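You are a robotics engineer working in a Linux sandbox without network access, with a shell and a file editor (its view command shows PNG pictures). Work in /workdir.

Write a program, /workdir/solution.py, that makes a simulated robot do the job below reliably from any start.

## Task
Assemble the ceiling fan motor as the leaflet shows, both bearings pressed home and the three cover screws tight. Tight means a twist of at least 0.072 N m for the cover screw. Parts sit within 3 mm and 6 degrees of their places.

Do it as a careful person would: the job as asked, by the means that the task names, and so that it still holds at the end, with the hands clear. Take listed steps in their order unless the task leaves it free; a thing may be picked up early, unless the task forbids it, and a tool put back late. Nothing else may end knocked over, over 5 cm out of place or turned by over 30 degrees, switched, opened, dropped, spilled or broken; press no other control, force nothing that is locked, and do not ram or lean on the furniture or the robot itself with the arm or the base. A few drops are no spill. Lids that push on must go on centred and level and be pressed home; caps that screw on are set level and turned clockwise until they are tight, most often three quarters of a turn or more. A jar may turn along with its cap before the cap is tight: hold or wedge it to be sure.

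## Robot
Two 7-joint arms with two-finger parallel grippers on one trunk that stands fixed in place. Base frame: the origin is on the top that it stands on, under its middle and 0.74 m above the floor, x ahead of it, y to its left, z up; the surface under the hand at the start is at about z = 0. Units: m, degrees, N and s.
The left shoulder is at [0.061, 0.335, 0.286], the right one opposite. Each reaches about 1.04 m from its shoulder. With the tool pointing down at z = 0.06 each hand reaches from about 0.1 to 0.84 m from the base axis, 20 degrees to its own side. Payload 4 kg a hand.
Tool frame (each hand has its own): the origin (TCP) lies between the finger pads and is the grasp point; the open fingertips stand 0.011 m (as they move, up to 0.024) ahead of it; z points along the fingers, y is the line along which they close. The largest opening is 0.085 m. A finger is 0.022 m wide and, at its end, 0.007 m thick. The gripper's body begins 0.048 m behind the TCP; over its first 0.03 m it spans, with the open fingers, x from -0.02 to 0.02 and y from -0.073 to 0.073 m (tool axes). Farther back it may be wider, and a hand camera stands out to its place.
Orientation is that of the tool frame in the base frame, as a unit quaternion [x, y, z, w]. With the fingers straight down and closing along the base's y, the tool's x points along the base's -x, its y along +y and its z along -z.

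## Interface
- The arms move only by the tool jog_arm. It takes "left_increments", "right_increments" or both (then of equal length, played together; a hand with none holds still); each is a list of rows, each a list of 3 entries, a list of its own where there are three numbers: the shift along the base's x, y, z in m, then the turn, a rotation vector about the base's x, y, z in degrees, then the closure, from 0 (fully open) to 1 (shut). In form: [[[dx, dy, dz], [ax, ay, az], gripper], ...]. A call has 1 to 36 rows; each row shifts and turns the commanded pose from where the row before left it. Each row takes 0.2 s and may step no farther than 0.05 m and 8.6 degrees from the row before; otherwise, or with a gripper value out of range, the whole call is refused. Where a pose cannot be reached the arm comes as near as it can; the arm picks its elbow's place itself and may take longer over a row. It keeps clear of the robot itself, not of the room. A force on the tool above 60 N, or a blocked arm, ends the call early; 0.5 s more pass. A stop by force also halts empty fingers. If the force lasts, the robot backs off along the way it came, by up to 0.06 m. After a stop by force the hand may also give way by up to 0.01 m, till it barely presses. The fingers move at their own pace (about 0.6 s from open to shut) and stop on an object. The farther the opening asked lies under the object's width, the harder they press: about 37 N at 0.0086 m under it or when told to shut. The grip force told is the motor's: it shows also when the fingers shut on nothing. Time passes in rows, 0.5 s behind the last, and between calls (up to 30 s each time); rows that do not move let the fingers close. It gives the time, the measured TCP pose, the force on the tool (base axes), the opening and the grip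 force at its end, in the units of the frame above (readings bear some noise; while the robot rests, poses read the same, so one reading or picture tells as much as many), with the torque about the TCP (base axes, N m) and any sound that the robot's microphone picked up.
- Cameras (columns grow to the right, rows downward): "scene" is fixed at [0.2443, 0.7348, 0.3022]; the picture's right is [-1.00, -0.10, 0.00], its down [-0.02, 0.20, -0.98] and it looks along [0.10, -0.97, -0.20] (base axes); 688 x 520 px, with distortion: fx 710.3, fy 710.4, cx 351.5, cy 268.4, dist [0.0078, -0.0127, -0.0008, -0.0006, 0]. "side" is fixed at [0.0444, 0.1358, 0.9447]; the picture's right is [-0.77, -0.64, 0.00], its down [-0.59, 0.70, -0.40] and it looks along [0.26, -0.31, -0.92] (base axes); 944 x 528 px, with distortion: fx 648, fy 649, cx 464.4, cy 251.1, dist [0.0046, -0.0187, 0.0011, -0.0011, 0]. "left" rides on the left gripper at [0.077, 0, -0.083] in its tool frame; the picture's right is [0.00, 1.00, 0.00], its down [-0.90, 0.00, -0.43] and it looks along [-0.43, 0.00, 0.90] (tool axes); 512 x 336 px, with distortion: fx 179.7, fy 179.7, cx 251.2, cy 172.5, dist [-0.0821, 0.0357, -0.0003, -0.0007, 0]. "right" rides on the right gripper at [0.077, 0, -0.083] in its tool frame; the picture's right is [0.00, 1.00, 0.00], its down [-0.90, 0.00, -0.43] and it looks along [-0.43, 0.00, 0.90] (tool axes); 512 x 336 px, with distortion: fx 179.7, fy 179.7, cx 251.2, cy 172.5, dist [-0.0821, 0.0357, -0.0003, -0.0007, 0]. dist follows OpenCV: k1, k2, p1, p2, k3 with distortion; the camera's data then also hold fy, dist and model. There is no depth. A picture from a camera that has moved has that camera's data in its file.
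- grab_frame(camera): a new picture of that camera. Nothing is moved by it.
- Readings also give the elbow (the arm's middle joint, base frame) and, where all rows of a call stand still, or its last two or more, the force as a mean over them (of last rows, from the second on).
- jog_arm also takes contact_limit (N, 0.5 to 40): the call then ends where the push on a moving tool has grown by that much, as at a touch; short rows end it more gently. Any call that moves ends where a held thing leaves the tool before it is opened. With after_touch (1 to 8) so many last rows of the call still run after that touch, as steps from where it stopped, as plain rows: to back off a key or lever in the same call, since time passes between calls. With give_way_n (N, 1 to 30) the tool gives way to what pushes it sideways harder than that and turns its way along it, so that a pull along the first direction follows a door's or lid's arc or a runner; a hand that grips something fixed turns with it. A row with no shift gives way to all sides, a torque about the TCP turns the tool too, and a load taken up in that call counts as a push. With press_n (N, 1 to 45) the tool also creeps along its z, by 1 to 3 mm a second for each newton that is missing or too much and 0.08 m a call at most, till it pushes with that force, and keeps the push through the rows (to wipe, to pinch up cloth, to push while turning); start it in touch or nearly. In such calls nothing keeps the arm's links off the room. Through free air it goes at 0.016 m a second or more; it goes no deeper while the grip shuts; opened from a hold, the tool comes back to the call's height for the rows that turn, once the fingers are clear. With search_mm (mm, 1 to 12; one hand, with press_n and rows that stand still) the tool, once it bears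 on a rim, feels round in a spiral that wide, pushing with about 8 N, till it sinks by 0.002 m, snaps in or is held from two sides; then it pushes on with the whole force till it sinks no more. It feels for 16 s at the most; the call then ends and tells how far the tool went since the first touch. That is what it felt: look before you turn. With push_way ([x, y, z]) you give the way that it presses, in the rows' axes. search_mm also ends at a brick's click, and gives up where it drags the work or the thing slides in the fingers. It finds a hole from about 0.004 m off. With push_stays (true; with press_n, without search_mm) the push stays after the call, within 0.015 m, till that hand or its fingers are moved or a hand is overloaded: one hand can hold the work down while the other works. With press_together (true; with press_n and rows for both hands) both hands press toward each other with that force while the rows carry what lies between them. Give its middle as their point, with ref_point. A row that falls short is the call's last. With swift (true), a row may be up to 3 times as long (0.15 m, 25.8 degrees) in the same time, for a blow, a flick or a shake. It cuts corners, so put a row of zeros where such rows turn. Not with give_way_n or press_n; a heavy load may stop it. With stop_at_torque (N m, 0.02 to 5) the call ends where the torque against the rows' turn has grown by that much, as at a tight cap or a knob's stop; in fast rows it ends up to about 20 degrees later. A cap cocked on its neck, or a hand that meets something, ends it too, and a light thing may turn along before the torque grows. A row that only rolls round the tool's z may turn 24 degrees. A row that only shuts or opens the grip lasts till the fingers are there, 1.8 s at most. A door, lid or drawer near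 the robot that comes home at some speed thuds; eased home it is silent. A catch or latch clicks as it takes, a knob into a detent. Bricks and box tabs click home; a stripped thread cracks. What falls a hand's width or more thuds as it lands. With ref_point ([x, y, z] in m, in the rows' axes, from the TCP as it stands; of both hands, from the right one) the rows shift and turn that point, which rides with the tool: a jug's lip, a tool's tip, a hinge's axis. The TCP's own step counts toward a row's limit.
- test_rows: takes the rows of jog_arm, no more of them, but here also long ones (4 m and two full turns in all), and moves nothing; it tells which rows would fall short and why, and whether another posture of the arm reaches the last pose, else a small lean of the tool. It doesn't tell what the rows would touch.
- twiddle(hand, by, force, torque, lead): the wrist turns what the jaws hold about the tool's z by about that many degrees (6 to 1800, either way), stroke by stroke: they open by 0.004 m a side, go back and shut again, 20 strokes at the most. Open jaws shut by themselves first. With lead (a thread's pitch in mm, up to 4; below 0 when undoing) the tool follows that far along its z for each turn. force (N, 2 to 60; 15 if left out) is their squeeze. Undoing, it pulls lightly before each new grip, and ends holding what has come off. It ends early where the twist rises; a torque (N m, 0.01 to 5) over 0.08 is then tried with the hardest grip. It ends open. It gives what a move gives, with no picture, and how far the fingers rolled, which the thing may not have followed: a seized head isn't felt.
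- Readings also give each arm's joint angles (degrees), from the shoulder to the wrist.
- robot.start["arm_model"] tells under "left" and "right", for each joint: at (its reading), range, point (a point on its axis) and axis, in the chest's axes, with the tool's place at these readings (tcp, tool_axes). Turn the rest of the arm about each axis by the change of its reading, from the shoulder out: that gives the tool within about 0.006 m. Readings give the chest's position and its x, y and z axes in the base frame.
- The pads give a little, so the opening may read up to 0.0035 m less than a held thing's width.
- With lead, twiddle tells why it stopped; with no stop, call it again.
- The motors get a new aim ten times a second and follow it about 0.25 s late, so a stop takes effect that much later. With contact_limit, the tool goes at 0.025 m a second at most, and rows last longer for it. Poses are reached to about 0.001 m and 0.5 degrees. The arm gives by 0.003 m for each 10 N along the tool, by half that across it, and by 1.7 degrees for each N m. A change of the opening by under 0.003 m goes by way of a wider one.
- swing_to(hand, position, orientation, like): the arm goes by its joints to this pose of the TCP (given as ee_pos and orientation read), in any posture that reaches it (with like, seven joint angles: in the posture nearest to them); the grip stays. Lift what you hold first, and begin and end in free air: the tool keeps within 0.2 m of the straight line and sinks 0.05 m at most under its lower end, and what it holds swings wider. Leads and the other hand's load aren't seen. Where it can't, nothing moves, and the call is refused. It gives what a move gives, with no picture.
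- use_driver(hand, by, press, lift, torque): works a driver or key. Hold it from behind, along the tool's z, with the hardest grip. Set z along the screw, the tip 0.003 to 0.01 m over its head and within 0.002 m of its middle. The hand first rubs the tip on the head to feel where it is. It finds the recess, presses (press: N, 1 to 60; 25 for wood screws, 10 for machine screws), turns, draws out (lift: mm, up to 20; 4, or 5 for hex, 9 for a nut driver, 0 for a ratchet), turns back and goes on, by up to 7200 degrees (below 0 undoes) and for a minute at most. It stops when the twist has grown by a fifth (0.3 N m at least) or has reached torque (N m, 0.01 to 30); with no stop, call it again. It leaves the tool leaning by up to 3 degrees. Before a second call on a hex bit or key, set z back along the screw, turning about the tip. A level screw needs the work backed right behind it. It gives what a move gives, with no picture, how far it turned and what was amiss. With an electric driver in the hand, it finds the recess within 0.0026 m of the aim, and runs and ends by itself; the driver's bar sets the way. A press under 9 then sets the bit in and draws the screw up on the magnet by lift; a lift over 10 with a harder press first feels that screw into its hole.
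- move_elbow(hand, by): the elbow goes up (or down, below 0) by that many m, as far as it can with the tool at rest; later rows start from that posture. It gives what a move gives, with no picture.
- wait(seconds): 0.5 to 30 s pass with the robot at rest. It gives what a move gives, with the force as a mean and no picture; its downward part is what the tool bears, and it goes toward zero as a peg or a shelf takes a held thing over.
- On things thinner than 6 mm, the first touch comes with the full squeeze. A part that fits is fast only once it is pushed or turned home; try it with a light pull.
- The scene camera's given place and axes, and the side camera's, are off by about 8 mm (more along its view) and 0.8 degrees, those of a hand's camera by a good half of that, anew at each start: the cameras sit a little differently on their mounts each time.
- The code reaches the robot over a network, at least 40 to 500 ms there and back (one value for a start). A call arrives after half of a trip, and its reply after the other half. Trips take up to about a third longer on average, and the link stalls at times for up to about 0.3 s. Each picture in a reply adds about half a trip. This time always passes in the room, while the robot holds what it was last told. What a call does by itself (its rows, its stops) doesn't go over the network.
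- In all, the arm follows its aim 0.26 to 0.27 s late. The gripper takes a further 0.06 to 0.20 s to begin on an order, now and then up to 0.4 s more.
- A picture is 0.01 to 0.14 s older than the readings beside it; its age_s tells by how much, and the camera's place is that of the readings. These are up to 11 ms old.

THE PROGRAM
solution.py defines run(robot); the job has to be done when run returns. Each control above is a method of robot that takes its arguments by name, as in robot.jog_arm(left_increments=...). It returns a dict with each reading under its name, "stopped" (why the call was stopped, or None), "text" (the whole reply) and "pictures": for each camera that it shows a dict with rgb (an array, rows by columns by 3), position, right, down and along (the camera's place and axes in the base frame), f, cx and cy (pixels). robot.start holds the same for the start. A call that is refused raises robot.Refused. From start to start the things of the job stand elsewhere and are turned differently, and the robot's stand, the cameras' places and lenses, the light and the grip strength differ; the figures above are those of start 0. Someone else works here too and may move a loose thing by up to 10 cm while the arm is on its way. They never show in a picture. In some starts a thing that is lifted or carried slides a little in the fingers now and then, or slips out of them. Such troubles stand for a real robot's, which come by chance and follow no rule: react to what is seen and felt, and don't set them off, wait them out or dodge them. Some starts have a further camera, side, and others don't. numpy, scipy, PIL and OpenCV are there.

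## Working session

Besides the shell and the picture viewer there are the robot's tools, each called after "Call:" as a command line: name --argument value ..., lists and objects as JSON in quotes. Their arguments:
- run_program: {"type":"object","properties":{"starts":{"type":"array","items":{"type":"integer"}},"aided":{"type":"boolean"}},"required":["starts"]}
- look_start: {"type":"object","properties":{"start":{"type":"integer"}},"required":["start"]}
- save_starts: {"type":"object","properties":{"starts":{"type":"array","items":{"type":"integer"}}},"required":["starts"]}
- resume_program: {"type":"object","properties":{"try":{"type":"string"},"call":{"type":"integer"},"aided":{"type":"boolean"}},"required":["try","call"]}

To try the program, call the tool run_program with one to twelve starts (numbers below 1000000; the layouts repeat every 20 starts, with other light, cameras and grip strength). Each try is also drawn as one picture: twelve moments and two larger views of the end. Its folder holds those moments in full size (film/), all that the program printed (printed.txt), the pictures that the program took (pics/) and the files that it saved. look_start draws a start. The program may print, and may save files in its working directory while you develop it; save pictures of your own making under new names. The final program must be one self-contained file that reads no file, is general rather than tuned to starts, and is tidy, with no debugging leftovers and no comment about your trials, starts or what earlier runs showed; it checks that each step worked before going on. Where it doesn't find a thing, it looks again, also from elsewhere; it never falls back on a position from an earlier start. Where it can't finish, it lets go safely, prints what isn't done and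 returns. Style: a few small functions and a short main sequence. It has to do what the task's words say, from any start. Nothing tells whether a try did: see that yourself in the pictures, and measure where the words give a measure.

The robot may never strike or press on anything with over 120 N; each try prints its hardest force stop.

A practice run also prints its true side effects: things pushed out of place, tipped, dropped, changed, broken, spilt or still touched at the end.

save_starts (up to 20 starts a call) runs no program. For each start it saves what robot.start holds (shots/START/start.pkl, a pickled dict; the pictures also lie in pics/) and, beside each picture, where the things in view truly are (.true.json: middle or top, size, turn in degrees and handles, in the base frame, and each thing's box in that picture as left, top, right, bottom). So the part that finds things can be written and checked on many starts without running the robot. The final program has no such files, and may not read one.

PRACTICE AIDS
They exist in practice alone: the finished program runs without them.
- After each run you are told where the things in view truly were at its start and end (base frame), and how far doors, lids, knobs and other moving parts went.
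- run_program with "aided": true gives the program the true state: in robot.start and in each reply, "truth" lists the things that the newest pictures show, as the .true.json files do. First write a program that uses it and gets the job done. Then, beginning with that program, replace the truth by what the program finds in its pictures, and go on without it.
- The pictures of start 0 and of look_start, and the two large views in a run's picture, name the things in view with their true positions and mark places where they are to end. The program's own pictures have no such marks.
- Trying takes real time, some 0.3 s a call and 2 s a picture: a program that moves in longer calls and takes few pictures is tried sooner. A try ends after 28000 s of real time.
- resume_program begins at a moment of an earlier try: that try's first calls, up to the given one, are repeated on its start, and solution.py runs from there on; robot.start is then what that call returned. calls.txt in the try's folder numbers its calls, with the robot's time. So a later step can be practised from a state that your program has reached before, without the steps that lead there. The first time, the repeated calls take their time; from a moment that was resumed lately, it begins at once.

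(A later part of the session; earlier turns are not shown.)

```bash
cd /workdir && ls && wc -l src/*.py && cat mk.sh && cat src/motion.py
```

```text
M.pkl
a1.py
a2.py
a3.py
a4.py
ba0.py
c1.py
d1.py
dj.py
drops.py
dv.py
dvs.py
ed.py
h1.py
h2.py
lg.sh
lib0.py
lint.py
m0.pkl
mk.sh
mv.py
old
pics
runs
rv.py
s1.py
s2.py
s3.py
s4.py
sh.py
shots
solution.py
src
st.sh
start0
t1.py
t10.py
t11.py
t12.py
t13.py
t14.py
t15.py
t16.py
t17.py
t18.py
t19.py
t2.py
t20.py
t21.py
t22.py
t23.py
t24.py
t25.py
t26.py
t3.py
t4.py
t5.py
t6.py
t7.py
t8.py
t9.py
tab.py
v
vw.py
zm.py
  195 src/cell.py
   74 src/collect.py
  125 src/dev.py
  214 src/job.py
   48 src/main.py
    7 src/main_dev.py
   70 src/main_drop.py
   12 src/main_reach.py
   17 src/main_x.py
  236 src/motion.py
  140 src/parts.py
  195 src/screws.py
  183 src/vision.py
   52 src/vision0.py
 1568 total
#!/bin/sh
cd /workdir; cat src/motion.py src/vision.py src/parts.py src/cell.py src/job.py src/screws.py src/main.py > solution.py
[ "$1" = final ] || cat src/dev.py src/${1:-main_dev}.py >> solution.py
cd /tmp && python -c "import sys; sys.path.insert(0,'/workdir'); import solution" && python -m pyflakes /workdir/solution.py 2>/dev/null; wc -l /workdir/solution.py
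from contextlib import suppress
from dataclasses import dataclass
from functools import partial

import cv2
import numpy as np
from scipy.ndimage import gaussian_filter, gaussian_filter1d
from scipy.optimize import least_squares
from scipy.spatial.transform import Rotation as Rot

UP = np.array([0.0, 0.0, 1.0])
FLIP = Rot.from_euler('x', 180, degrees=True)
FULL_OPENING = 0.085
UPPER_ARM, FOREARM, WRIST_BEHIND_TCP = 0.415, 0.314, 0.31
WRIST_REACH = (0.252, 0.715)


class Trouble(Exception):
    """A step did not work."""


def turn(axis, degrees):
    return Rot.from_euler(axis, degrees, degrees=True)


def wrap(angle, period=360):
    return (angle + period / 2) % period - period / 2


def bearing_of(vector):
    return np.degrees(np.arctan2(vector[1], vector[0]))


def toward(degrees):
    return np.array([np.cos(np.radians(degrees)), np.sin(np.radians(degrees)), 0.0])


def at_height(point, z):
    return np.array([point[0], point[1], z])


def facing(heading, lean=0.0):
    """Fingers down, the camera on the side of heading, the fingertips leaning to that side."""
    return turn('z', heading) * turn('y', -lean) * FLIP


def tipped_to(axis):
    """The shortest turn that takes the vertical to axis."""
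    axis = axis / np.linalg.norm(axis)
    return Rot.from_quat([*np.cross(UP, axis), 1 + axis[2]])


def tilt_of(rot):
    return np.degrees(np.arccos(min(1, abs(rot.apply(UP)[2]))))


def distance(a, b):
    return np.hypot(a[0] - b[0], a[1] - b[1])


def heading_of(rot):
    quat = (rot * FLIP).as_quat()
    return wrap(2 * np.degrees(np.arctan2(quat[2], quat[3])))


def straight(start, end, rot):
    return [(pos, rot) for pos in np.linspace(start, end, int(np.linalg.norm(end - start) / 0.045) + 2)[1:]]


def fingertip(opening):
    """How far the fingertips stand ahead of the TCP."""
    return np.interp(opening, [0, 0.013, 0.032, 0.043, 0.06, 0.085], [0.0239, 0.0243, 0.0237, 0.0223, 0.0189, 0.011])


def hand_balls(opening):
    """The hand as balls (x, y, z, radius) in the tool frame."""
    balls = [(0, 0, -0.068, 0.021), (0, 0, -0.11, 0.04), (0.08, 0, -0.09, 0.022), (-0.045, 0, -0.115, 0.028)]
    balls += [(0, 0, z, 0.047) for z in (-0.16, -0.22, -0.29)]
    for side in (-1, 1):
        finger = side * (opening / 2 + 0.004)
        balls += [(x, finger, fingertip(opening) - 0.006, 0.006) for x in (-0.005, 0.005)]
        balls += [(0, finger + side * 0.004, -0.005, 0.012), (0, side * (0.03 + opening / 4), -0.035, 0.017),
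                  (0, side * 0.03, -0.068, 0.021), (0, side * 0.052, -0.065, 0.021), (0.06, side * 0.025, -0.16, 0.03)]
    return np.array(balls)


def clearance(pos, rot, balls, posts):
    """The least gap between balls that ride on the tool and upright posts (x, y, radius, top)."""
    middles = pos + rot.apply(balls[:, :3])
    beside = np.linalg.norm(middles[:, None, :2] - posts[:, :2], axis=2) - posts[:, 2]
    above = middles[:, None, 2] - posts[:, 3]
    return (np.hypot(np.maximum(beside, 0), np.maximum(above, 0)) - balls[:, 3:]).min()


class Arm:
    def __init__(self, robot, side):
        self.robot, self.side, self.reading = robot, side, robot.start
        model = robot.start['arm_model'][side]
        self.shoulder = np.add(model['point'][1], robot.start['chest position'])
        self.roll_sign = -np.sign(np.dot(model['axis'][6], model['tool_axes'][2]))
        self.opening = FULL_OPENING
        self.obstacles = {'trunk': [[0, 0, 0.075, 0.12], [0, 0.02, 0.04, 0.5]]}
        self.load = np.zeros((0, 4))
        self.variation, self.sound = 0, None

    @property
    def pos(self):
        return np.array(self.reading[self.side + '_ee_pos'])

    @property
    def rot(self):
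        return Rot.from_quat(self.reading[self.side + '_orientation'])

    @property
    def width(self):
        return self.reading[self.side + '_grip_width']

    def posts(self, without=None):
        return np.vstack([posts for thing, posts in self.obstacles.items() if thing != without])

    def azimuth(self, point):
        return bearing_of(np.subtract(point[:2], self.shoulder[:2]))

    def balls(self, opening=None):
        return np.vstack([hand_balls(self.width if opening is None else opening), self.load])

    def rows(self, poses, step=0.045, swivel=8.0):
        rows, pos, rot = [], self.pos, self.rot
        for next_pos, next_rot in poses:
            shift, spin = next_pos - pos, (next_rot * rot.inv()).as_rotvec(degrees=True)
            count = int(np.ceil(max(np.linalg.norm(shift) / step, np.linalg.norm(spin) / swivel, 1e-9)))
            rows += [[(shift / count).tolist(), (spin / count).tolist(), 1 - self.opening / FULL_OPENING]] * count
            pos, rot = next_pos, next_rot
        return rows

    def play(self, rows, **options):
        """Runs rows; gives the reason for an early stop, if any."""
        for first in range(0, len(rows), 36):
            self.reading = self.robot.jog_arm(**{self.side + '_increments': rows[first:first + 36]}, **options)
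            self.sound = self.reading.get('heard') or self.sound
            if self.reading['stopped']:
                break
        return self.reading['stopped']

    def move(self, pos, rot=None, step=0.045, **options):
        return self.play(self.rows([(pos, self.rot if rot is None else rot)], step), **options)

    def rest(self, count=2, **options):
        return self.play(self.rows([(self.pos, self.rot)]) * count, **options)

    def fingers(self, opening):
        """Opens or shuts the fingers and waits till they stand."""
        self.opening = opening
        self.rest(3)
        for _ in range(4):
            before = self.width
            self.rest(1)
            if abs(self.width - before) < 0.0002:
                break

    def within_reach(self, pos, rot, easy=False):
        """The nearest place at this height that the wrist reaches; with easy, without the upper arm leaning back."""
        wrist = pos - WRIST_BEHIND_TCP * rot.apply(UP) - self.shoulder
        near, far = np.sqrt(np.maximum(np.square(WRIST_REACH) - wrist[2] ** 2, 0))
        if easy:
            near = max(near, 0.07 + np.sqrt(max(FOREARM ** 2 - (wrist[2] - UPPER_ARM) ** 2, 0)))
        out = np.hypot(*wrist[:2])
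        return pos + (np.clip(out, near, far) / out - 1) * at_height(wrist, 0)

    def arc(self, pos, rot, height):
        """Poses that lead up to height, round the shoulder, and down to the goal, the wrist roll within its range."""
        def polar(p, r, roll):
            heading, azimuth = heading_of(r), self.azimuth(p)
            tilt = (turn('z', -heading) * r * FLIP).as_rotvec(degrees=True)
            return np.r_[distance(p, self.shoulder), azimuth, p[2], roll + wrap(heading - azimuth - roll), tilt]

        start = polar(self.pos, self.rot, self.roll_sign * self.reading[self.side + '_joint angles'][6])
        goal = polar(pos, rot, 0)
        keys = [start, start.copy(), goal.copy(), goal]
        keys[1][2], keys[2][2] = max(height, start[2]), max(height, goal[2])
        poses = [(self.pos, self.rot)]
        for a, b in zip(keys, keys[1:]):
            d = b - a
            length = np.linalg.norm([d[0], np.radians(d[1]) * max(a[0], b[0]), d[2]])
            count = int(np.ceil(max(length / 0.04, np.linalg.norm([d[1] + d[3], *d[4:]]) / 7.5)))
            for q in np.linspace(a, b, count + 1)[1:]:
                r = turn('z', q[1] + q[3]) * Rot.from_rotvec(q[4:], degrees=True) * FLIP
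                p = self.within_reach(at_height(self.shoulder, q[2]) + q[0] * toward(q[1]), r, easy=abs(d[1]) > 15)
                poses += straight(poses[-1][0], p, r)
        return poses[1:] + straight(poses[-1][0], pos, rot)

    def route(self, pos, rot):
        """The lowest arc that passes over what stands on the table."""
        balls, posts = self.balls(), self.posts()
        wanted = np.clip(min(clearance(self.pos, self.rot, balls, posts), clearance(pos, rot, balls, posts)) - 0.002, 0.012, 0.023)
        for height in np.arange(0.09, 0.36, 0.03):
            poses = self.arc(pos, rot, height)
            if all(clearance(p, r, balls, posts) >= wanted for p, r in poses if min(distance(p, self.pos), distance(p, pos)) > 0.005):
                break
        return poses

    def can_follow(self, poses):
        rows = self.rows(poses[::-1][::len(poses) // 30 + 1][::-1], step=1, swivel=90)
        return 'every row is in reach' in self.robot.test_rows(**{self.side + '_increments': rows})['text']

    def travel(self, pos, rot):
        pos = self.within_reach(pos, rot)
        for _ in range(2):
            stopped = self.play(self.rows(self.route(pos, rot), 0.021 if len(self.load) else 0.045))
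            if stopped:
                raise Trouble(stopped)
            if np.linalg.norm(self.pos - pos) < 0.012 and (self.rot * rot.inv()).magnitude() < 0.05:
                return
            self.raise_elbow()
        raise Trouble('the arm falls short')

    def raise_elbow(self):
        try:
            self.reading = self.robot.move_elbow(hand=self.side, by=0.2)
        except self.robot.Refused:
            pass

    def choose(self, options, opening=None, rise=0.0, without=None):
        """The best of the options (cost, pos, rot) that can be reached from rise above, with room for the hand."""
        balls, posts, ranked = self.balls(opening), self.posts(without), []
        for cost, pos, rot in options:
            if np.linalg.norm(self.within_reach(pos, rot) - pos) < 1e-4:
                gap = min(clearance(pos + UP * z, rot, balls, posts) for z in {0, rise / 2, rise})
                roll = wrap(heading_of(rot) - self.azimuth(pos))
                cost += abs(roll - self.variation) / 30 + max(0, abs(roll) - 120) / 2
                cost += 150 * distance(self.within_reach(pos, rot, easy=True), pos)
                ranked.append((cost + 1500 * max(0, 0.012 - gap) + 100 * max(0, 0.04 - gap), pos, rot))
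        for _, pos, rot in sorted(ranked, key=lambda option: option[0])[:40]:
            if self.can_follow(self.route(self.within_reach(pos + UP * rise, rot), rot) + [(pos, rot)]):
                return pos, rot
        raise Trouble('no pose of the hand reaches it')
```

```bash
cd /workdir && cat src/vision.py src/parts.py
```

```text
CAMERA_IN_TOOL = np.array([0.077, 0.0, -0.083])
CAMERA_AXES = turn('y', -25.5) * turn('z', 90)
LEVEL = Rot.identity()
LIGHTER, REDDER = np.array([1.0, 0, 0]), np.array([0, 1.0, -0.4])


def ramp(value, low, high):
    return np.clip((value - low) / (high - low), 0, 1)


def colour_classes(image):
    """For each kind of surface, how much each pixel looks like it."""
    red, green, blue = np.moveaxis(cv2.GaussianBlur(image, (0, 0), 0.6), -1, 0)
    greenness = (green - np.maximum(red, blue)) / (green + 10)
    warmth, hue = (red - blue) / (red + 10), (green - blue) / np.maximum(red - blue, 1)
    table = ramp(greenness, 0.015, 0.07)
    ruddy = ramp(-greenness, 0.12, 0.28) * ramp(-hue, -0.5, -0.42)
    grey = (1 - table) * ramp(greenness, -0.26, -0.16)
    return dict(table=table, thing=1 - table, grey=grey, coloured=1 - grey, ruddy=ruddy, other=1 - ruddy,
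                warmth=warmth, light=np.log(image.mean(-1) + 5), wood=ramp(warmth, 0.25, 0.4) * ramp(hue, 0.42, 0.5),
                yellow=ramp(warmth, 0.62, 0.74) * ramp(hue, 0.48, 0.56))


class View:
    """A picture of the hand camera. mount is the camera's true place and turn relative to its given ones."""

    def __init__(self, picture, opening, mount):
        self.image = picture['rgb'].astype(np.float32)
        self.classes = colour_classes(self.image)
        self.tones = self.image @ np.float32([[0.33, 1.2, 0], [0.34, -1.2, 0.8], [0.33, 0, -0.8]])
        self.given_pos = np.array(picture['position'])
        self.given_rot = Rot.from_matrix(np.array([picture['right'], picture['down'], picture['along']]).T)
        self.tool_rot = self.given_rot * CAMERA_AXES.inv()
        self.tool_pos = self.given_pos - self.tool_rot.apply(CAMERA_IN_TOOL)
        self.focal = np.array([picture['f'], picture.get('fy', picture['f'])])
        self.middle = np.array([picture['cx'], picture['cy']])
        self.lens = picture.get('dist', np.zeros(5))
        self.opening, self.mount = opening, mount

    @property
    def eye(self):
        return self.given_pos + self.given_rot.apply(self.mount[:3])

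    def project(self, points):
        local = (points - self.eye) @ (self.given_rot * Rot.from_rotvec(self.mount[3:])).as_matrix()
        depth = np.maximum(local[..., 2], 1e-3)
        x, y = local[..., 0] / depth, local[..., 1] / depth
        k1, k2, p1, p2 = self.lens[:4]
        r2 = x * x + y * y
        gain = 1 + r2 * (k1 + k2 * r2)
        return self.middle + self.focal * np.stack([x * gain + 2 * p1 * x * y + p2 * (r2 + 2 * x * x),
                                                    y * gain + 2 * p2 * x * y + p1 * (r2 + 2 * y * y)], -1)

    def shows(self, points, margin=0.002):
        """Which points lie in the picture and not behind the fingers."""
        pixels = self.project(points)
        seen = np.all((pixels > 3) & (pixels < np.array(self.image.shape[1::-1]) - 4), -1)
        eye, local = ((p - self.tool_pos) @ self.tool_rot.as_matrix() for p in (self.eye, points))
        for face in (0.011, 0.0, -0.011):
            share = (eye[0] - face) / np.maximum(eye[0] - local[..., 0], 1e-6)
            side = abs(eye[1] + share * (local[..., 1] - eye[1])) - self.opening / 2
            back = fingertip(self.opening) + margin - eye[2] - share * (local[..., 2] - eye[2])
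            finger = (back > 0) & (side > -margin) & (side < 0.009 + margin + 0.6 * back)
            seen &= ~((share < 1) & (finger | (back > 0.058)))
        return seen

    def sample(self, image, pixels):
        pixels = np.clip(pixels, -1e3, 1e4).astype(np.float32)
        return cv2.remap(image, pixels[..., 0], pixels[..., 1], cv2.INTER_CUBIC, borderMode=cv2.BORDER_REPLICATE)


def grid(middle, half, step):
    """Level points round middle, rows along x and columns along y."""
    offsets = np.arange(-round(half / step), round(half / step) + 1) * step
    return middle + np.stack(np.meshgrid(offsets, offsets, [0.0], indexing='ij'), -1)[:, :, 0]


def band_scores(views, bands, points):
    """At each grid point, how well the rings (inner, outer, height, kind of surface) round it match the pictures."""
    step = points[1, 0, 0] - points[0, 0, 0]
    product = 1.0
    for inner, outer, height, kind in bands:
        radius = np.linalg.norm(grid(np.zeros(3), outer + step, step), axis=-1)
        kernel = np.float32(ramp(radius, inner - step / 2, inner + step / 2) * ramp(-radius, -outer - step / 2, -outer + step / 2))
        match = weight = 0.0
        for view in views:
            raised = points + UP * height
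            seen = view.shows(raised, 0.004) * ramp((view.eye[2] - raised[..., 2]) / np.linalg.norm(raised - view.eye, axis=-1), 0.4, 0.8) ** 2
            match, weight = match + seen * view.sample(view.classes[kind], view.project(raised)), weight + seen
        match, weight = (cv2.filter2D(np.float32(m), -1, kernel / kernel.sum(), borderType=cv2.BORDER_CONSTANT) for m in (match, weight))
        share = np.clip(match, 0, None) / np.maximum(weight, 0.25)
        product = product * (0.25 + 0.75 * share if kind == 'table' else share)
    return product


def peaks(scores, points, apart, count):
    """The best places as (score, point), none within apart of a better one."""
    scores, found = scores.copy(), []
    for _ in range(count):
        best = np.unravel_index(scores.argmax(), scores.shape)
        found.append((scores[best], points[best]))
        scores[np.linalg.norm(points - points[best], axis=-1) < apart] = -np.inf
    return found


def spot_near(view, kind, middle, size):
    """The depth and place of the deepest dip of about that size in a kind of colour, close to middle and on its level."""
    points = grid(middle, 0.02, 0.00025)
    image = view.sample(view.classes[kind], view.project(points))
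    dips = gaussian_filter(image, size / 0.00011) - gaussian_filter(image, size / 0.00025)
    return peaks(dips * (np.linalg.norm(points - middle, axis=-1) < 0.011), points, 0, 1)[0]


def circle_points(radius, height, count):
    angles = np.linspace(0, 2 * np.pi, count, endpoint=False)
    return np.stack([radius * np.cos(angles), radius * np.sin(angles), np.full(count, height)], -1)


def find_edges(view, pos, rot, circle, reach):
    """Follows a circle of a part; gives its points, the edges found near them, their normals and strengths.

    A circle is (radius, height, change), change being how the colour goes on crossing it outward, or None for any way.
    """
    radius, height, change = circle
    local = circle_points(radius, height, int(np.clip(radius * 2400, 32, 120)))
    world = pos + rot.apply(local)
    pixels = view.project(world)
    along = np.roll(pixels, -1, 0) - np.roll(pixels, 1, 0)
    along /= np.linalg.norm(along, axis=1, keepdims=True) + 1e-9
    across = along[:, ::-1] * [-1, 1]
    offsets = np.arange(-reach - 0.5, reach + 0.51, 0.25)
    lines = pixels[:, None] + across[:, None] * offsets[:, None]
    profile = sum(view.sample(view.tones, lines + along[:, None] * shift) for shift in (-0.7, 0, 0.7)) / 3
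    slope = profile[:, 4:] - profile[:, :-4]
    slope = np.linalg.norm(slope, axis=-1) if change is None else slope @ change
    best, each = slope.argmax(1), np.arange(len(slope))
    keep = (best > 0) & (best < slope.shape[1] - 1) & view.shows(world)
    best = np.clip(best, 1, slope.shape[1] - 2)
    before, peak, after = (slope[each, best + i] for i in (-1, 0, 1))
    where = offsets[best + 2] + 0.125 * (before - after) / np.minimum(before - 2 * peak + after, -1e-6)
    keep &= peak > 3
    return local[keep], (pixels + across * where[:, None])[keep], across[keep], ramp(peak[keep], 0, 16)


def fit_circles(views, circles, pos, rot, play, reaches=(3, 2, 1.5), mount_play=0.0):
    """Moves a part till its circles lie on edges in the views; gives its place, its turn and the share of points that fit.

    play holds the expected error of the first guess along each free way, as rows of shift and turn.
    With mount_play the camera's mount is fitted too.
    """
    play, mount = np.atleast_2d(play), views[0].mount
    first_mount, values = mount.copy(), np.zeros(len(play) + (6 if mount_play else 0))

    def place(values):
        if mount_play:
            mount[:] = first_mount + values[-6:] * mount_play * np.repeat([1, 2], 3)
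        change = values[:len(play)] @ play
        return pos + change[:3], Rot.from_rotvec(change[3:]) * rot

    def misses(values):
        p, r = place(values)
        return np.concatenate([np.sum((view.project(p + r.apply(local)) - edge) * normal, 1) for view, (local, edge, normal, _) in marks])

    for reach in reaches:
        marks = [(view, [np.concatenate(column) for column in zip(*(find_edges(view, *place(values), c, reach) for c in circles))])
                 for view in views]
        strength = np.concatenate([mark[3] for _, mark in marks])
        if len(strength) < 8:
            return pos, rot, 0.0
        scale = reach / 4
        values = least_squares(lambda v: np.r_[np.sqrt(strength) * np.arctan(misses(v) / scale) * scale / 0.5, v], values, max_nfev=12).x
    p, r = place(values)
    possible = sum(view.shows(p + r.apply(circle_points(c[0], c[1], int(np.clip(c[0] * 2400, 32, 120))))).sum()
                   for view in views for c in circles)
    return p, r, np.sum(strength * (abs(misses(values)) < 0.6)) / max(possible, 1)


def slack(shift, rise=0.0, tilt=0.0):
    """Play of a part that stands on something: sideways, up and down, and in its tilt."""
    rows = np.diag([shift, shift, rise, np.radians(tilt), np.radians(tilt), 0])
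    return rows[rows.any(1)]


@dataclass(eq=False)
class Part:
    """A round part: how it looks (bands, circles), how it is held (width to aside) and how it goes in (entry to push).

    Heights on the part are counted from its foot; entry, inside and seat are heights of that foot over the table.
    """
    name: str
    radius: float
    height: float
    bands: list
    circles: list
    width: float = 0.0
    opening: float = 0.0
    pinch: float = 0.0
    aside: float = 0.0
    entry: float = 0.0
    inside: float = 0.0
    seat: float = 0.0
    push: float = 10.0

    @property
    def small(self):
        return self.bands is SMALL_BANDS


SMALL_BANDS = [(0.008, 0.015, 0.009, 'thing'), (0.024, 0.036, 0.003, 'table'), (0.024, 0.03, 0.003, 'table')]
LOWER = Part('lower cover', 0.1, 0.036,
             [(0, 0.044, 0.005, 'grey'), (0.066, 0.081, 0.036, 'grey'), (0.085, 0.094, 0.022, 'wood'), (0.112, 0.13, 0, 'table')],
             [(0.0831, 0.0356, None), (0.0463, 0.005, None), (0.0657, 0.0342, None), (0.0569, 0.027, None)])
BLACK = Part('small black bearing', 0.016, 0.01, SMALL_BANDS,
             [(0.0135, 0.01, LIGHTER), (0.0085, 0.01, -LIGHTER), (0.0161, 0.0097, -2 * REDDER), (0.0059, 0.0097, 2 * REDDER)],
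             width=0.032, opening=0.052, pinch=0.0045, entry=0.014, inside=0.012, seat=0.008)
RING = Part('rotor ring', 0.064, 0.018, [(0.053, 0.062, 0.017, 'grey'), (0, 0.038, 0, 'table'), (0.074, 0.09, 0, 'table')],
            [(0.0639, 0.0168, -2 * REDDER - 0.3 * LIGHTER), (0.0513, 0.0166, 2 * REDDER + 0.3 * LIGHTER)],
            width=0.0137, opening=0.032, pinch=0.0015, aside=0.0575, entry=0.036, inside=0.0357, seat=0.027)
STATOR = Part('stator', 0.05, 0.115,
              [(0.024, 0.043, 0.04, 'ruddy'), (0, 0.016, 0.04, 'other'), (0.052, 0.064, 0.036, 'other'), (0.075, 0.09, 0, 'table')],
              [(0.046, 0.0385, -REDDER), (0.023, 0.0379, REDDER), (0.0501, 0.0337, None), (0.0073, 0.1146, None)],
              width=0.015, opening=0.045, pinch=0.08, entry=0.03, inside=0.013, seat=0.009)
RED = Part('large red bearing', 0.0175, 0.011, SMALL_BANDS, [(0.015, 0.011, -REDDER), (0.0099, 0.011, REDDER)],
           width=0.035, opening=0.055, pinch=0.002, entry=0.124, inside=0.118, seat=0.054)
UPPER = Part('upper cover', 0.084, 0.042, [(0.024, 0.064, 0.018, 'ruddy'), (0.066, 0.082, 0.005, 'thing'), (0.092, 0.108, 0, 'table')],
             [(0.0846, 0.0038, -REDDER), (0.0421, 0.0223, LIGHTER), (0.0466, 0.0215, -LIGHTER), (0.0083, 0.0416, LIGHTER)],
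             width=0.043, opening=0.066, pinch=0.028, entry=0.096, inside=0.042, seat=0.036)
SEAL = Part('dust seal', 0.016, 0.01, SMALL_BANDS, [(0.0158, 0.0097, None), (0.008, 0.0097, LIGHTER + REDDER)],
            width=0.032, opening=0.052, pinch=0.002, entry=0.124, inside=0.118, seat=0.078)
SCREW = Part('screw', 0.0045, 0.016, [], [(0.0042, 0.014, np.array([0, 1.0, 1.0]))],
             width=0.009, opening=0.022, entry=0.0405, inside=0.039, seat=0.035, push=3.5)
DRIVER = Part('screwdriver', 0.014, 0.157, [(0, 0.009, z, 'yellow') for z in (0.095, 0.125, 0.152)], [],
              width=0.026, opening=0.05, pinch=0.107, entry=0.041, inside=0.037, seat=0.004)
HOLE_CIRCLE, SHAFT_TOP, WORK_RADIUS = 0.0745, 0.124, 0.46
BLOCK_AWAY, BLOCK_TOP, SLOTS, SLOT_DEPTH = 0.145, 0.041, (0.045, 0.015, -0.015), 0.008


def sightings(views, part, middle, half, step, count=4):
    """The likeliest places of a part within half of middle, on the level of middle."""
    points = grid(middle, half + max(band[1] for band in part.bands), step)
    scores = band_scores(views, part.bands, points) * (np.linalg.norm(points - middle, axis=-1) < half)
    return [pos for score, pos in peaks(scores, points, 1.8 * part.radius, count) if score > (0.3 if part.radius < 0.02 and part is not DRIVER else 0.1)]


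def small_kind(view, pos):
    """Tells the two bearings and the seal apart by their faces."""
    def mean(image, radius, height):
        return view.sample(image, view.project(pos + circle_points(radius, height, 40))[None]).mean()

    if mean(view.classes['ruddy'], 0.0125, 0.011) > 0.35:
        return RED
    light = view.tones[..., 0].copy()
    round_it = mean(light, 0.026, 0) * mean(light, 0.0143, 0.01) * mean(light, 0.0068, 0.01)
    return BLACK if mean(light, 0.011, 0.01) ** 3 < 0.85 * round_it else SEAL


def stator_pose(views, pos):
    """The stator may lean on its stub: its coils give a first guess, the end of its shaft a better one."""
    height = 0.039
    circles = [(radius, z - height, change) for radius, z, change in STATOR.circles]
    coils, rot, _ = fit_circles(views, circles[:2], pos + UP * height, LEVEL, slack(0.004, 0.006, 12), (6, 5, 4))
    coils, rot, _ = fit_circles(views, circles[:3], coils, rot, slack(0.002, 0.002, 5), (3, 2, 2))
    length = STATOR.height - height
    ends = grid(coils + length * rot.apply(UP), 0.021, 0.001)
    ends[..., 2] = coils[2] + np.sqrt(np.maximum(length ** 2 - np.sum((ends - coils)[..., :2] ** 2, -1), 0))
    scores = band_scores(views, [(0, 0.006, 0, 'grey'), (0.009, 0.012, 0, 'coloured')], ends)[13:-13, 13:-13]
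    score, end = peaks(scores, ends[13:-13, 13:-13], 0.006, 1)[0]
    coils, rot, quality = fit_circles(views, circles, coils, tipped_to(end - coils) if score > 0.3 else rot, slack(0.002, 0.002, 2))
    return coils - height * rot.apply(UP), rot, quality


def measure(views, part, guess, half):
    """The place and turn of a part that lies on the table within half of guess, or None."""
    for pos in sightings(views, part, at_height(guess, 0), half, 0.001 if part.small else 0.002):
        if part is STATOR:
            pos, rot, quality = stator_pose(views, pos)
        elif part.small and small_kind(views[0], pos) is not part:
            continue
        else:
            pos, rot, quality = fit_circles(views, part.circles, pos, LEVEL, slack(0.003), (6, 4, 3, 2, 1.5)[part.small:])
        if quality > 0.28:
            return pos, rot


def hole_angle(views, pos, rot, height, tone):
    """The bearing of one of a cover's three screw holes, which show as dips of tone along their circle."""
    points = np.stack([pos + rot.apply(circle_points(HOLE_CIRCLE + d, height, 3600)) for d in (-0.001, 0, 0.001)])
    dips = counts = 0
    for view in views:
        level = np.log(np.maximum(view.sample(view.tones, view.project(points)) @ tone, 0).mean(0) + 10)
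        seen = gaussian_filter1d(1.0 * view.shows(points[1]), 40, mode='wrap') > 0.98
        dips = dips + seen * (gaussian_filter1d(level, 40, mode='wrap') - gaussian_filter1d(level, 13, mode='wrap'))
        counts = counts + seen
    dips = dips / np.maximum(counts, 1)
    best = np.sqrt(np.maximum(dips, 0)).reshape(3, -1).sum(0).argmax()
    near = (best + np.arange(-20, 21) + 1200 * np.arange(3)[:, None]) % 3600
    clear = (counts[near].min(1) > 0) & (dips[near].max(1) > 0.05)
    if not clear.any():
        raise Trouble('the screw holes do not show')
    return (best - 20 + dips[near].argmax(1)[clear].mean()) / 10


def fit_holder(view, slots):
    """The screwdriver's hole in the block, in line with the three empty screw holes that lie near slots."""
    first, middle, last = (spot_near(view, 'light', slot, 0.00125)[1] for slot in slots)
    if abs(distance(first, last) - 0.06) > 0.002 or distance(first + last, 2 * middle) > 0.002:
        raise Trouble('the holes in the block do not show')
    return (first + middle + last) / 3 + 0.063 * toward(bearing_of(last - first))


def fit_tip(view, reach):
    """The screwdriver's tip in the tool frame, where its dark end stands out against the wood of the block."""
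    points = grid(UP * reach, 0.018, 0.0005)
    pixels = view.project(view.tool_pos + points @ view.tool_rot.as_matrix().T)
    light = gaussian_filter(view.sample(view.classes['light'], pixels), (1.5, 2.5))
    edge = np.roll(light, -2, 0) - np.roll(light, 2, 0)
    edge -= np.maximum(np.roll(edge, 12, 1), np.roll(edge, -12, 1))
    strength, end = peaks(edge[12:-12, 30:-30], points[12:-12, 30:-30], 0, 1)[0]
    if strength < 0.04:
        raise Trouble('the tip of the screwdriver does not show')
    return end - [0.001, 0.0006, 0]
```

```bash
cd /workdir && cat src/cell.py src/job.py
```

```text
LEANS = (0, 8, -8, 15, -15, 22, -22, 30, -30, 38, -38)


class Cell(Arm):
    """The working arm with its camera, and what it knows of the table."""

    def __init__(self, robot):
        super().__init__(robot, 'right')
        self.idle_arm = Arm(robot, 'left')
        self.mount, self.bias, self.looks = np.zeros(6), np.zeros(3), 0
        self.guesses = {}
        self.centre = self.kit = self.holes = self.holder = self.held = None

    @property
    def foot(self):
        """The foot of the part in the hand, or the TCP of the empty hand, as the camera would place it."""
        return self.pos + self.bias + (self.rot.apply(self.held[0]) if self.held else 0)

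    def look(self):
        self.reading = self.robot.wait(seconds=0.5)
        view = View(self.robot.grab_frame(camera=self.side)['pictures'][self.side], self.width, self.mount)
        self.looks += 1
        self.bias = self.bias + (view.tool_pos - self.pos - self.bias) / min(self.looks, 8)
        return view

    def look_at(self, point, away, swivel=0, lean=0, aside=(0.012, 0)):
        """A view with point that far ahead of the TCP, from the clear pose nearest to the one asked for."""
        options = []
        for more_swivel in (0, 20, -20, 45, -45, 90, -90):
            for more_lean in (0, 12, -12, 25, -25, 38, -38):
                rot = facing(self.azimuth(point) + self.variation + swivel + more_swivel, np.clip(lean + more_lean, -38, 38))
                options += [(abs(more_swivel) / 10 + abs(more_lean) / 5 + 60 * farther, point - rot.apply([*aside, away + farther]), rot)
                            for farther in (0, 0.04, 0.08)]
        self.travel(*self.choose(options))
        return self.look()

    def overview(self, azimuth, reach, lean):
        azimuth += self.variation / 3
        self.travel(at_height(self.shoulder, 0.34) + reach * toward(azimuth), facing(azimuth, lean))
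        return self.look()

    def remember(self, part, pos):
        self.guesses[part] = pos
        self.obstacles[part] = [[*pos[:2], part.radius, part.height]]

    def motor_is(self, *outline):
        """Notes the motor's outline as pairs of radius and top."""
        self.obstacles['motor'] = [[*self.centre[:2], radius, top] for radius, top in outline]

    def in_kit(self, along, across, z=0.0):
        """A point given from the motor's axis, along the way to the screw block and to the left of that."""
        return at_height(self.centre, z) + along * toward(self.kit) + across * toward(self.kit + 90)

    def sink(self, by, limit=4, step=0.0015):
        return self.move(self.pos - UP * by, step=step, contact_limit=limit)

    def rise(self, by):
        return self.move(self.pos + UP * by, step=0.004 if self.held else 0.01)

    def aim(self, point):
        """Brings the foot to point; tells whether it met something on the way."""
        for _ in range(5):
            miss = point - self.foot
            if np.linalg.norm(miss * [1, 1, 0.5]) < 0.0003:
                break
            if self.move(self.pos + 0.85 * miss, step=0.003, contact_limit=5):
                return True
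        return False

    def hold(self, part, pos, rot):
        """Notes where a part is, in the tool frame."""
        self.held = self.rot.inv().apply(pos - self.pos - self.bias), self.rot.inv() * rot
        rim = self.held[0] + self.held[1].apply(circle_points(max(part.radius - 0.012, 0), 0.012, 12))
        self.load = np.c_[rim, np.full(len(rim), 0.013)]
        self.obstacles.pop(part, None)

    def holds(self, part):
        return self.held is not None and abs(self.width - part.width) < 0.004

    def release(self, opening):
        self.fingers(opening)
        self.held, self.load = None, np.zeros((0, 4))


def park(arm, azimuth):
    arm.play(arm.rows(arm.arc(at_height(arm.shoulder, 0.42) + 0.3 * toward(azimuth), facing(azimuth), 0.42)))


def unfold(cell):
    """Brings the working arm into a posture with its elbow up."""
    cell.move(at_height(cell.pos, 0.38))
    try:
        cell.reading = cell.robot.swing_to(hand=cell.side, position=(at_height(cell.shoulder, 0.36) + 0.4 * toward(0)).tolist(),
                                           orientation=facing(0).as_quat().tolist(), like=[0, 10, 0, 90, 0, 80, 0])
    except cell.robot.Refused:
        cell.raise_elbow()


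def map_table(cell, views):
    """Notes where the kit and the big parts stand, and keeps the hand off them and off the leaflet."""
    for part in (DRIVER, UPPER, RING, STATOR):
        for pos in sightings(views, part, cell.centre, 0.2 if part is DRIVER else WORK_RADIUS, 0.003, 1):
            cell.remember(part, pos)
    if DRIVER not in cell.guesses:
        raise Trouble('the screwdriver is not to be seen')
    cell.kit = bearing_of(cell.guesses[DRIVER] - cell.centre) + 18.3
    cell.obstacles['block'] = [[*cell.in_kit(BLOCK_AWAY, across)[:2], 0.02, 0.049] for across in np.arange(-0.05, 0.07, 0.02)]
    cell.obstacles['leaflet'] = [[*cell.in_kit(along, across)[:2], 0.04, top] for across in np.arange(-0.18, 0.19, 0.06)
                                 for along, top in ((0.23, 0.07), (0.28, 0.15), (0.34, 0.27))]
    cell.motor_is((LOWER.radius, LOWER.height))


def calibrate(cell):
    """Finds how the camera really sits on the hand, from views of the lower cover."""
    views = [cell.look_at(cell.centre + UP * 0.02, *way) for way in (
        (0.14, -120, 0, (0.012, 0.07)), (0.13, -65, 22, (0.012, -0.06)), (0.14, 0, -15, (0.05, 0)),
        (0.19, 0, 20, (-0.02, 0.07)), (0.12, 65, 20, (0.012, 0.06)), (0.13, 120, -10, (0.012, -0.07)))]
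    tries = []
    for shift in np.vstack([np.zeros(3), 0.008 * np.eye(3), -0.008 * np.eye(3)]):
        cell.mount[:] = np.r_[shift, 0, 0, 0]
        pos = (sightings(views, LOWER, cell.centre, 0.05, 0.002, 1) or [cell.centre])[0]
        pos, _, _ = fit_circles(views, LOWER.circles[:2], pos, LEVEL, slack(0.01), (10, 7, 5), mount_play=0.005)
        pos, _, quality = fit_circles(views, LOWER.circles, pos, LEVEL, slack(0.01), (5, 4, 3, 2, 1.5), mount_play=0.005)
        tries.append((quality, pos, cell.mount.copy()))
        if quality > 0.75:
            break
    quality, cell.centre, cell.mount[:] = max(tries, key=lambda entry: entry[0])
    if quality < 0.5:
        raise Trouble('the lower cover does not show clearly')


def survey(cell):
    park(cell.idle_arm, -20)
    unfold(cell)
    views = [cell.overview(*way) for way in ((5, 0.37, -3), (-35, 0.37, -5), (-10, 0.56, 12), (40, 0.37, -3))]
    found = sightings(views, LOWER, at_height(cell.shoulder, 0) + 0.35 * toward(15), 0.4, 0.003, 1)
    if not found:
        raise Trouble('the lower cover is not to be seen')
    cell.centre = found[0]
    map_table(cell, views)
    if (at_height(cell.idle_arm.shoulder, 0) + 0.3 * toward(70) - cell.centre) @ toward(cell.kit) < 0.1:
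        park(cell.idle_arm, 70)
    views.append(cell.overview(68, 0.46, 0))
    map_table(cell, views)
    calibrate(cell)
    map_table(cell, views)
    for guess in sightings(views, BLACK, cell.centre, WORK_RADIUS, 0.002, 5):
        if not {BLACK, RED, SEAL} <= set(cell.guesses):
            note_small_part(cell, guess)


def note_small_part(cell, guess):
    try:
        view = cell.look_at(at_height(guess, 0.01), 0.11)
    except Trouble:
        return
    for part in {BLACK, RED, SEAL} - set(cell.guesses):
        found = measure([view], part, guess, 0.02)
        if found:
            cell.remember(part, found[0])


def places_to_try(cell, part):
    """Where the part was last seen, then whatever looks like it in views from all round the motor."""
    if part in cell.guesses:
        yield cell.guesses[part]
    for radius, away in ((0.22, 0.25), (0.34, 0.18)):
        for angle in range(70, 291, 44):
            try:
                view = cell.look_at(cell.centre + radius * toward(cell.kit + angle), away)
            except Trouble:
                continue
            yield from sightings([view], part, cell.centre, WORK_RADIUS, 0.002, 3)


def inspect(cell, part, guess):
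    if part is STATOR:
        views = [cell.look_at(at_height(guess, 0.06), 0.125, swivel, lean, (0.02, 0)) for swivel, lean in ((-80, -5), (80, -5), (0, 15))]
    else:
        views = [cell.look_at(at_height(guess, 0.01), 0.11 if part.small else 0.15)]
    return measure(views, part, guess, 0.03) or measure(views, part, guess, 0.12)


def find(cell, part):
    for guess in places_to_try(cell, part):
        try:
            found = inspect(cell, part, guess)
        except Trouble:
            continue
        if found:
            cell.remember(part, found[0] + found[1].apply(UP) * part.height / 2)
            return found
    raise Trouble(f'the {part.name} is not to be seen')


HOVER = 0.035
ANY_TURN = range(0, 360, 15)
PECKS = np.vstack([np.zeros(3), circle_points(0.0013, 0, 7)[np.arange(7) * 3 % 7], circle_points(0.0026, 0, 12)])


def grasps(part, pos, rot):
    """Poses of the hand (cost, pos, rot) that hold a part; a leaning finger touches it near its lower corner."""
    for heading in ANY_TURN:
        for lean in LEANS:
            hand = rot * facing(heading, lean)
            along = 0 if part.aside else -0.007 * np.clip(lean / 20, -1, 1)
            height = part.pinch + (0.011 - abs(along)) * abs(np.sin(np.radians(lean)))
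            cost = abs(lean) / 12 + tilt_of(hand) / 2.5 + 10 * abs(hand.apply([0, 1, 0])[2])
            for aside in {part.aside, -part.aside}:
                yield cost, pos + rot.apply(UP * height) - hand.apply([along, aside, fingertip(part.width)]), hand


def close_on(cell, part, goal, hand, axis=UP):
    """Comes down along axis to goal and grips."""
    if not cell.move(goal - cell.bias + 0.008 * axis, hand, step=0.005, contact_limit=5) and not cell.aim(goal + 0.008 * axis):
        cell.aim(goal)
    if np.linalg.norm(cell.foot - goal) > 0.0025:
        raise Trouble(f'the fingers met something beside the {part.name}')
    cell.fingers(0)
    if abs(cell.width - part.width) > 0.004:
        raise Trouble(f'the fingers missed the {part.name}')


def look_in_hand(cell, part):
    """Sees how the part really sits between the fingers, where it can swing about the line of their grip."""
    view = cell.look()
    x, y, z = cell.rot.as_matrix().T
    pivot, rot = cell.pos + z * 0.021, cell.rot * cell.held[1]
    hanging = (tipped_to(UP - y * y[2]) * tipped_to(rot.apply(UP)).inv()).as_rotvec()
    fits = []
    for share in (0, 0.7, 1) if part is STATOR else (0,):
        swing = Rot.from_rotvec(share * hanging)
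        lever = swing.apply(cell.foot - pivot)
        play = [np.r_[way * size, 0, 0, 0] for way, size in ((x, 0.0015), (y, 0.0004), (z, 0.0007))]
        play += [np.r_[np.cross(way, lever), way] * np.radians(size) for way, size in ((y, 0.7 if part.small else 2), (x, 0.5))]
        fits.append(fit_circles([view], part.circles, pivot + lever, swing * rot, play, (6, 4, 3, 2, 1.5)[part.small:]))
    pos, rot, quality = max(fits, key=lambda fit: fit[2])
    if quality < (0.15 if part.small else 0.2) or not cell.holds(part):
        raise Trouble(f'the {part.name} has slid in the fingers')
    cell.hold(part, pos, rot)


def pick(cell, part, pos, rot, stands_on=None):
    above = max(part.height, part.entry - part.seat if stands_on else 0) - part.pinch + (0.02 if part is STATOR else 0.04)
    goal, hand = cell.choose(grasps(part, pos, rot), part.opening, above, without=stands_on or part)
    cell.opening = part.opening
    cell.travel(goal + above * UP, hand)
    view = cell.look()
    seen, _, quality = fit_circles([view], part.circles, pos, rot, slack(0.0015))
    if quality < 0.2:
        raise Trouble(f'the {part.name} has moved')
    if part is UPPER:
        rot = turn('z', hole_angle([view], seen, LEVEL, 0.0045, REDDER))
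    close_on(cell, part, goal + seen - pos, hand)
    cell.hold(part, seen, rot)
    if cell.rise(0.03):
        raise Trouble(f'the {part.name} did not come up')
    look_in_hand(cell, part)


def upright_poses(held, target, turns=ANY_TURN):
    """Poses of the hand (cost, pos, rot) in which a part held like this stands upright on target."""
    hands = [turn('z', angle) * held[1].inv() for angle in turns]
    return [(0, target - hand.apply(held[0]), hand) for hand in hands]


def carry(cell, part, target, turns=ANY_TURN, over='motor'):
    """Brings the held part upright over target; gives the turn about the vertical that it has there."""
    above = max(part.entry, 0.045) + HOVER - target[2]
    goal, hand = cell.choose(upright_poses(cell.held, target, turns), None, above, over)
    cell.travel(goal + UP * above, hand)
    return hand * cell.held[1]


def insert(cell, part, target, upright):
    """Lowers the held part into its seat and lets go; where it catches, it is pushed a little, then tried just beside."""
    cell.move(cell.pos, upright * cell.held[1].inv())
    height = part.entry + 0.005
    for offset in PECKS[:14 if part in (SCREW, DRIVER) else 8]:
        cell.aim(at_height(target, height) + offset)
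        for force in sorted({3.5, part.push}):
            cell.sink(cell.foot[2] - part.seat + 0.002, force)
            if cell.foot[2] < part.inside or not cell.holds(part):
                return cell.release(part.width + (0.009 if part is SCREW else 0.012))
        cell.rise(0.003)
        height = cell.foot[2]
    raise Trouble(f'the {part.name} does not go in')


def place(cell, part, target, turns=ANY_TURN):
    """Fetches a part and sets it in. If it slips out right over its seat, pressing will show whether it fell in."""
    pick(cell, part, *find(cell, part))
    cell.sound = None
    try:
        upright = carry(cell, part, at_height(target, part.seat), turns)
        look_in_hand(cell, part)
        if part is not STATOR and tilt_of(cell.rot * cell.held[1]) > 7:
            raise Trouble(f'the {part.name} has turned in the fingers')
        insert(cell, part, target, upright)
    except Trouble:
        if cell.width > part.width / 2 or distance(cell.foot, target) > 0.01:
            raise
        cell.release(part.opening)
    cell.rise(max(part.entry + 0.035 - cell.pos[2], 0.04))


def set_down(cell, part):
    """Puts a part that is still in the hand back where it was taken."""
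    cell.rise(max(part.entry + HOVER - cell.foot[2], 0.01))
    with suppress(Trouble):
        carry(cell, part, at_height(cell.guesses[part], 0), over='block' if part is SCREW else None)
    if cell.width > part.width / 2:
        cell.sink(cell.foot[2] + 0.01, step=0.003)
    cell.remember(part, cell.foot)


def press(cell, top, opening, force, above):
    """Presses on a level top with the fingertips; gives how much higher it is than it should be."""
    goal = top + UP * fingertip(opening)
    goal, hand = cell.choose([(0, goal, facing(heading)) for heading in ANY_TURN], opening, above, 'motor')
    cell.opening = opening
    cell.travel(goal + UP * above, hand)
    cell.aim(goal + UP * above)
    if not cell.sink(above - 0.006, step=0.005):
        cell.sink(0.011, 3, 0.001)
    cell.rest(6, press_n=force)
    excess = cell.pos[2] - goal[2]
    cell.rise(above)
    return excess


def press_home(cell, part, centre, opening, above, forces=(10, 20, 20)):
    """Presses till the part stands at its height; a bearing also snaps as it takes."""
    for force in forces:
        home = abs(press(cell, at_height(centre, part.seat + part.height), opening, force, above)) < 0.0016
        if home and (part not in (BLACK, RED) or cell.sound == 'snap'):
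            return
    if not home:
        raise Trouble(f'the {part.name} does not go home')


def view_motor(cell, circles, height=0.0, top=0.03):
    """Measures anew where the motor stands, for it has some play in its nest."""
    views = [cell.look_at(at_height(cell.centre, top), 0.11, swivel, 8) for swivel in (-75, 75)]
    pos, _, quality = fit_circles(views, circles, at_height(cell.centre, height), LEVEL, slack(0.002), (4, 3, 2, 1.5))
    if quality < 0.3:
        raise Trouble('the motor does not look as it should')
    cell.centre = at_height(pos, 0)
    return views


def view_shaft(cell):
    """Gives the end of the shaft, and notes the bearing of a screw hole in the lower cover."""
    views = view_motor(cell, LOWER.circles[:1], top=0.075)
    cell.holes = hole_angle(views, cell.centre, LEVEL, LOWER.height, LIGHTER)
    pos, rot, quality = fit_circles(views, STATOR.circles, at_height(cell.centre, STATOR.seat), LEVEL, slack(0.0005, 0, 0.5))
    if quality < 0.15:
        raise Trouble('the stator does not stand upright')
    return pos + rot.apply(UP) * STATOR.height


def fit_black_bearing(cell):
    place(cell, BLACK, cell.centre)
    press_home(cell, BLACK, cell.centre, 0.016, 0.03, (25, 40))


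def fit_ring(cell):
    view_motor(cell, LOWER.circles)
    place(cell, RING, cell.centre)
    cell.motor_is((LOWER.radius, RING.seat + RING.height))
    for angle in (0, 120, 240):
        press_home(cell, RING, cell.centre + RING.aside * toward(cell.kit + 180 + angle), 0.0, 0.015)


def fit_stator(cell):
    view_motor(cell, LOWER.circles[:2])
    place(cell, STATOR, cell.centre)
    cell.motor_is((LOWER.radius, RING.seat + RING.height), (0.01, SHAFT_TOP))
    press_home(cell, STATOR, cell.centre, 0.0, 0.015)


def fit_red_bearing(cell):
    shaft = view_shaft(cell)
    place(cell, RED, shaft)
    press_home(cell, RED, shaft, 0.021, 0.075, (10, 25, 10))


def fit_upper_cover(cell):
    """Where its holes miss those of the lower cover, it is taken off again."""
    place(cell, UPPER, view_shaft(cell), cell.holes + np.array([0, 120, 240]))
    cell.motor_is((LOWER.radius, 0.045), (0.067, 0.058), (0.022, 0.078), (0.01, SHAFT_TOP))
    try:
        press_home(cell, UPPER, cell.centre, 0.023, 0.06)
        views = view_motor(cell, UPPER.circles, UPPER.seat, 0.075)
        twist = wrap(hole_angle(views, at_height(cell.centre, UPPER.seat), LEVEL, 0.0045, REDDER) - cell.holes, 120)
        if abs(twist) > 1.2:
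            raise Trouble('the holes of the two covers do not line up')
    except Trouble:
        pick(cell, UPPER, at_height(cell.centre, UPPER.seat), LEVEL, stands_on='motor')
        raise
    cell.holes = cell.kit + 180 + wrap(cell.holes + twist / 2 - cell.kit - 180, 120)


def fit_seal(cell):
    view_motor(cell, UPPER.circles, UPPER.seat, 0.075)
    place(cell, SEAL, cell.centre)
    press_home(cell, SEAL, cell.centre, 0.021, 0.05)
```

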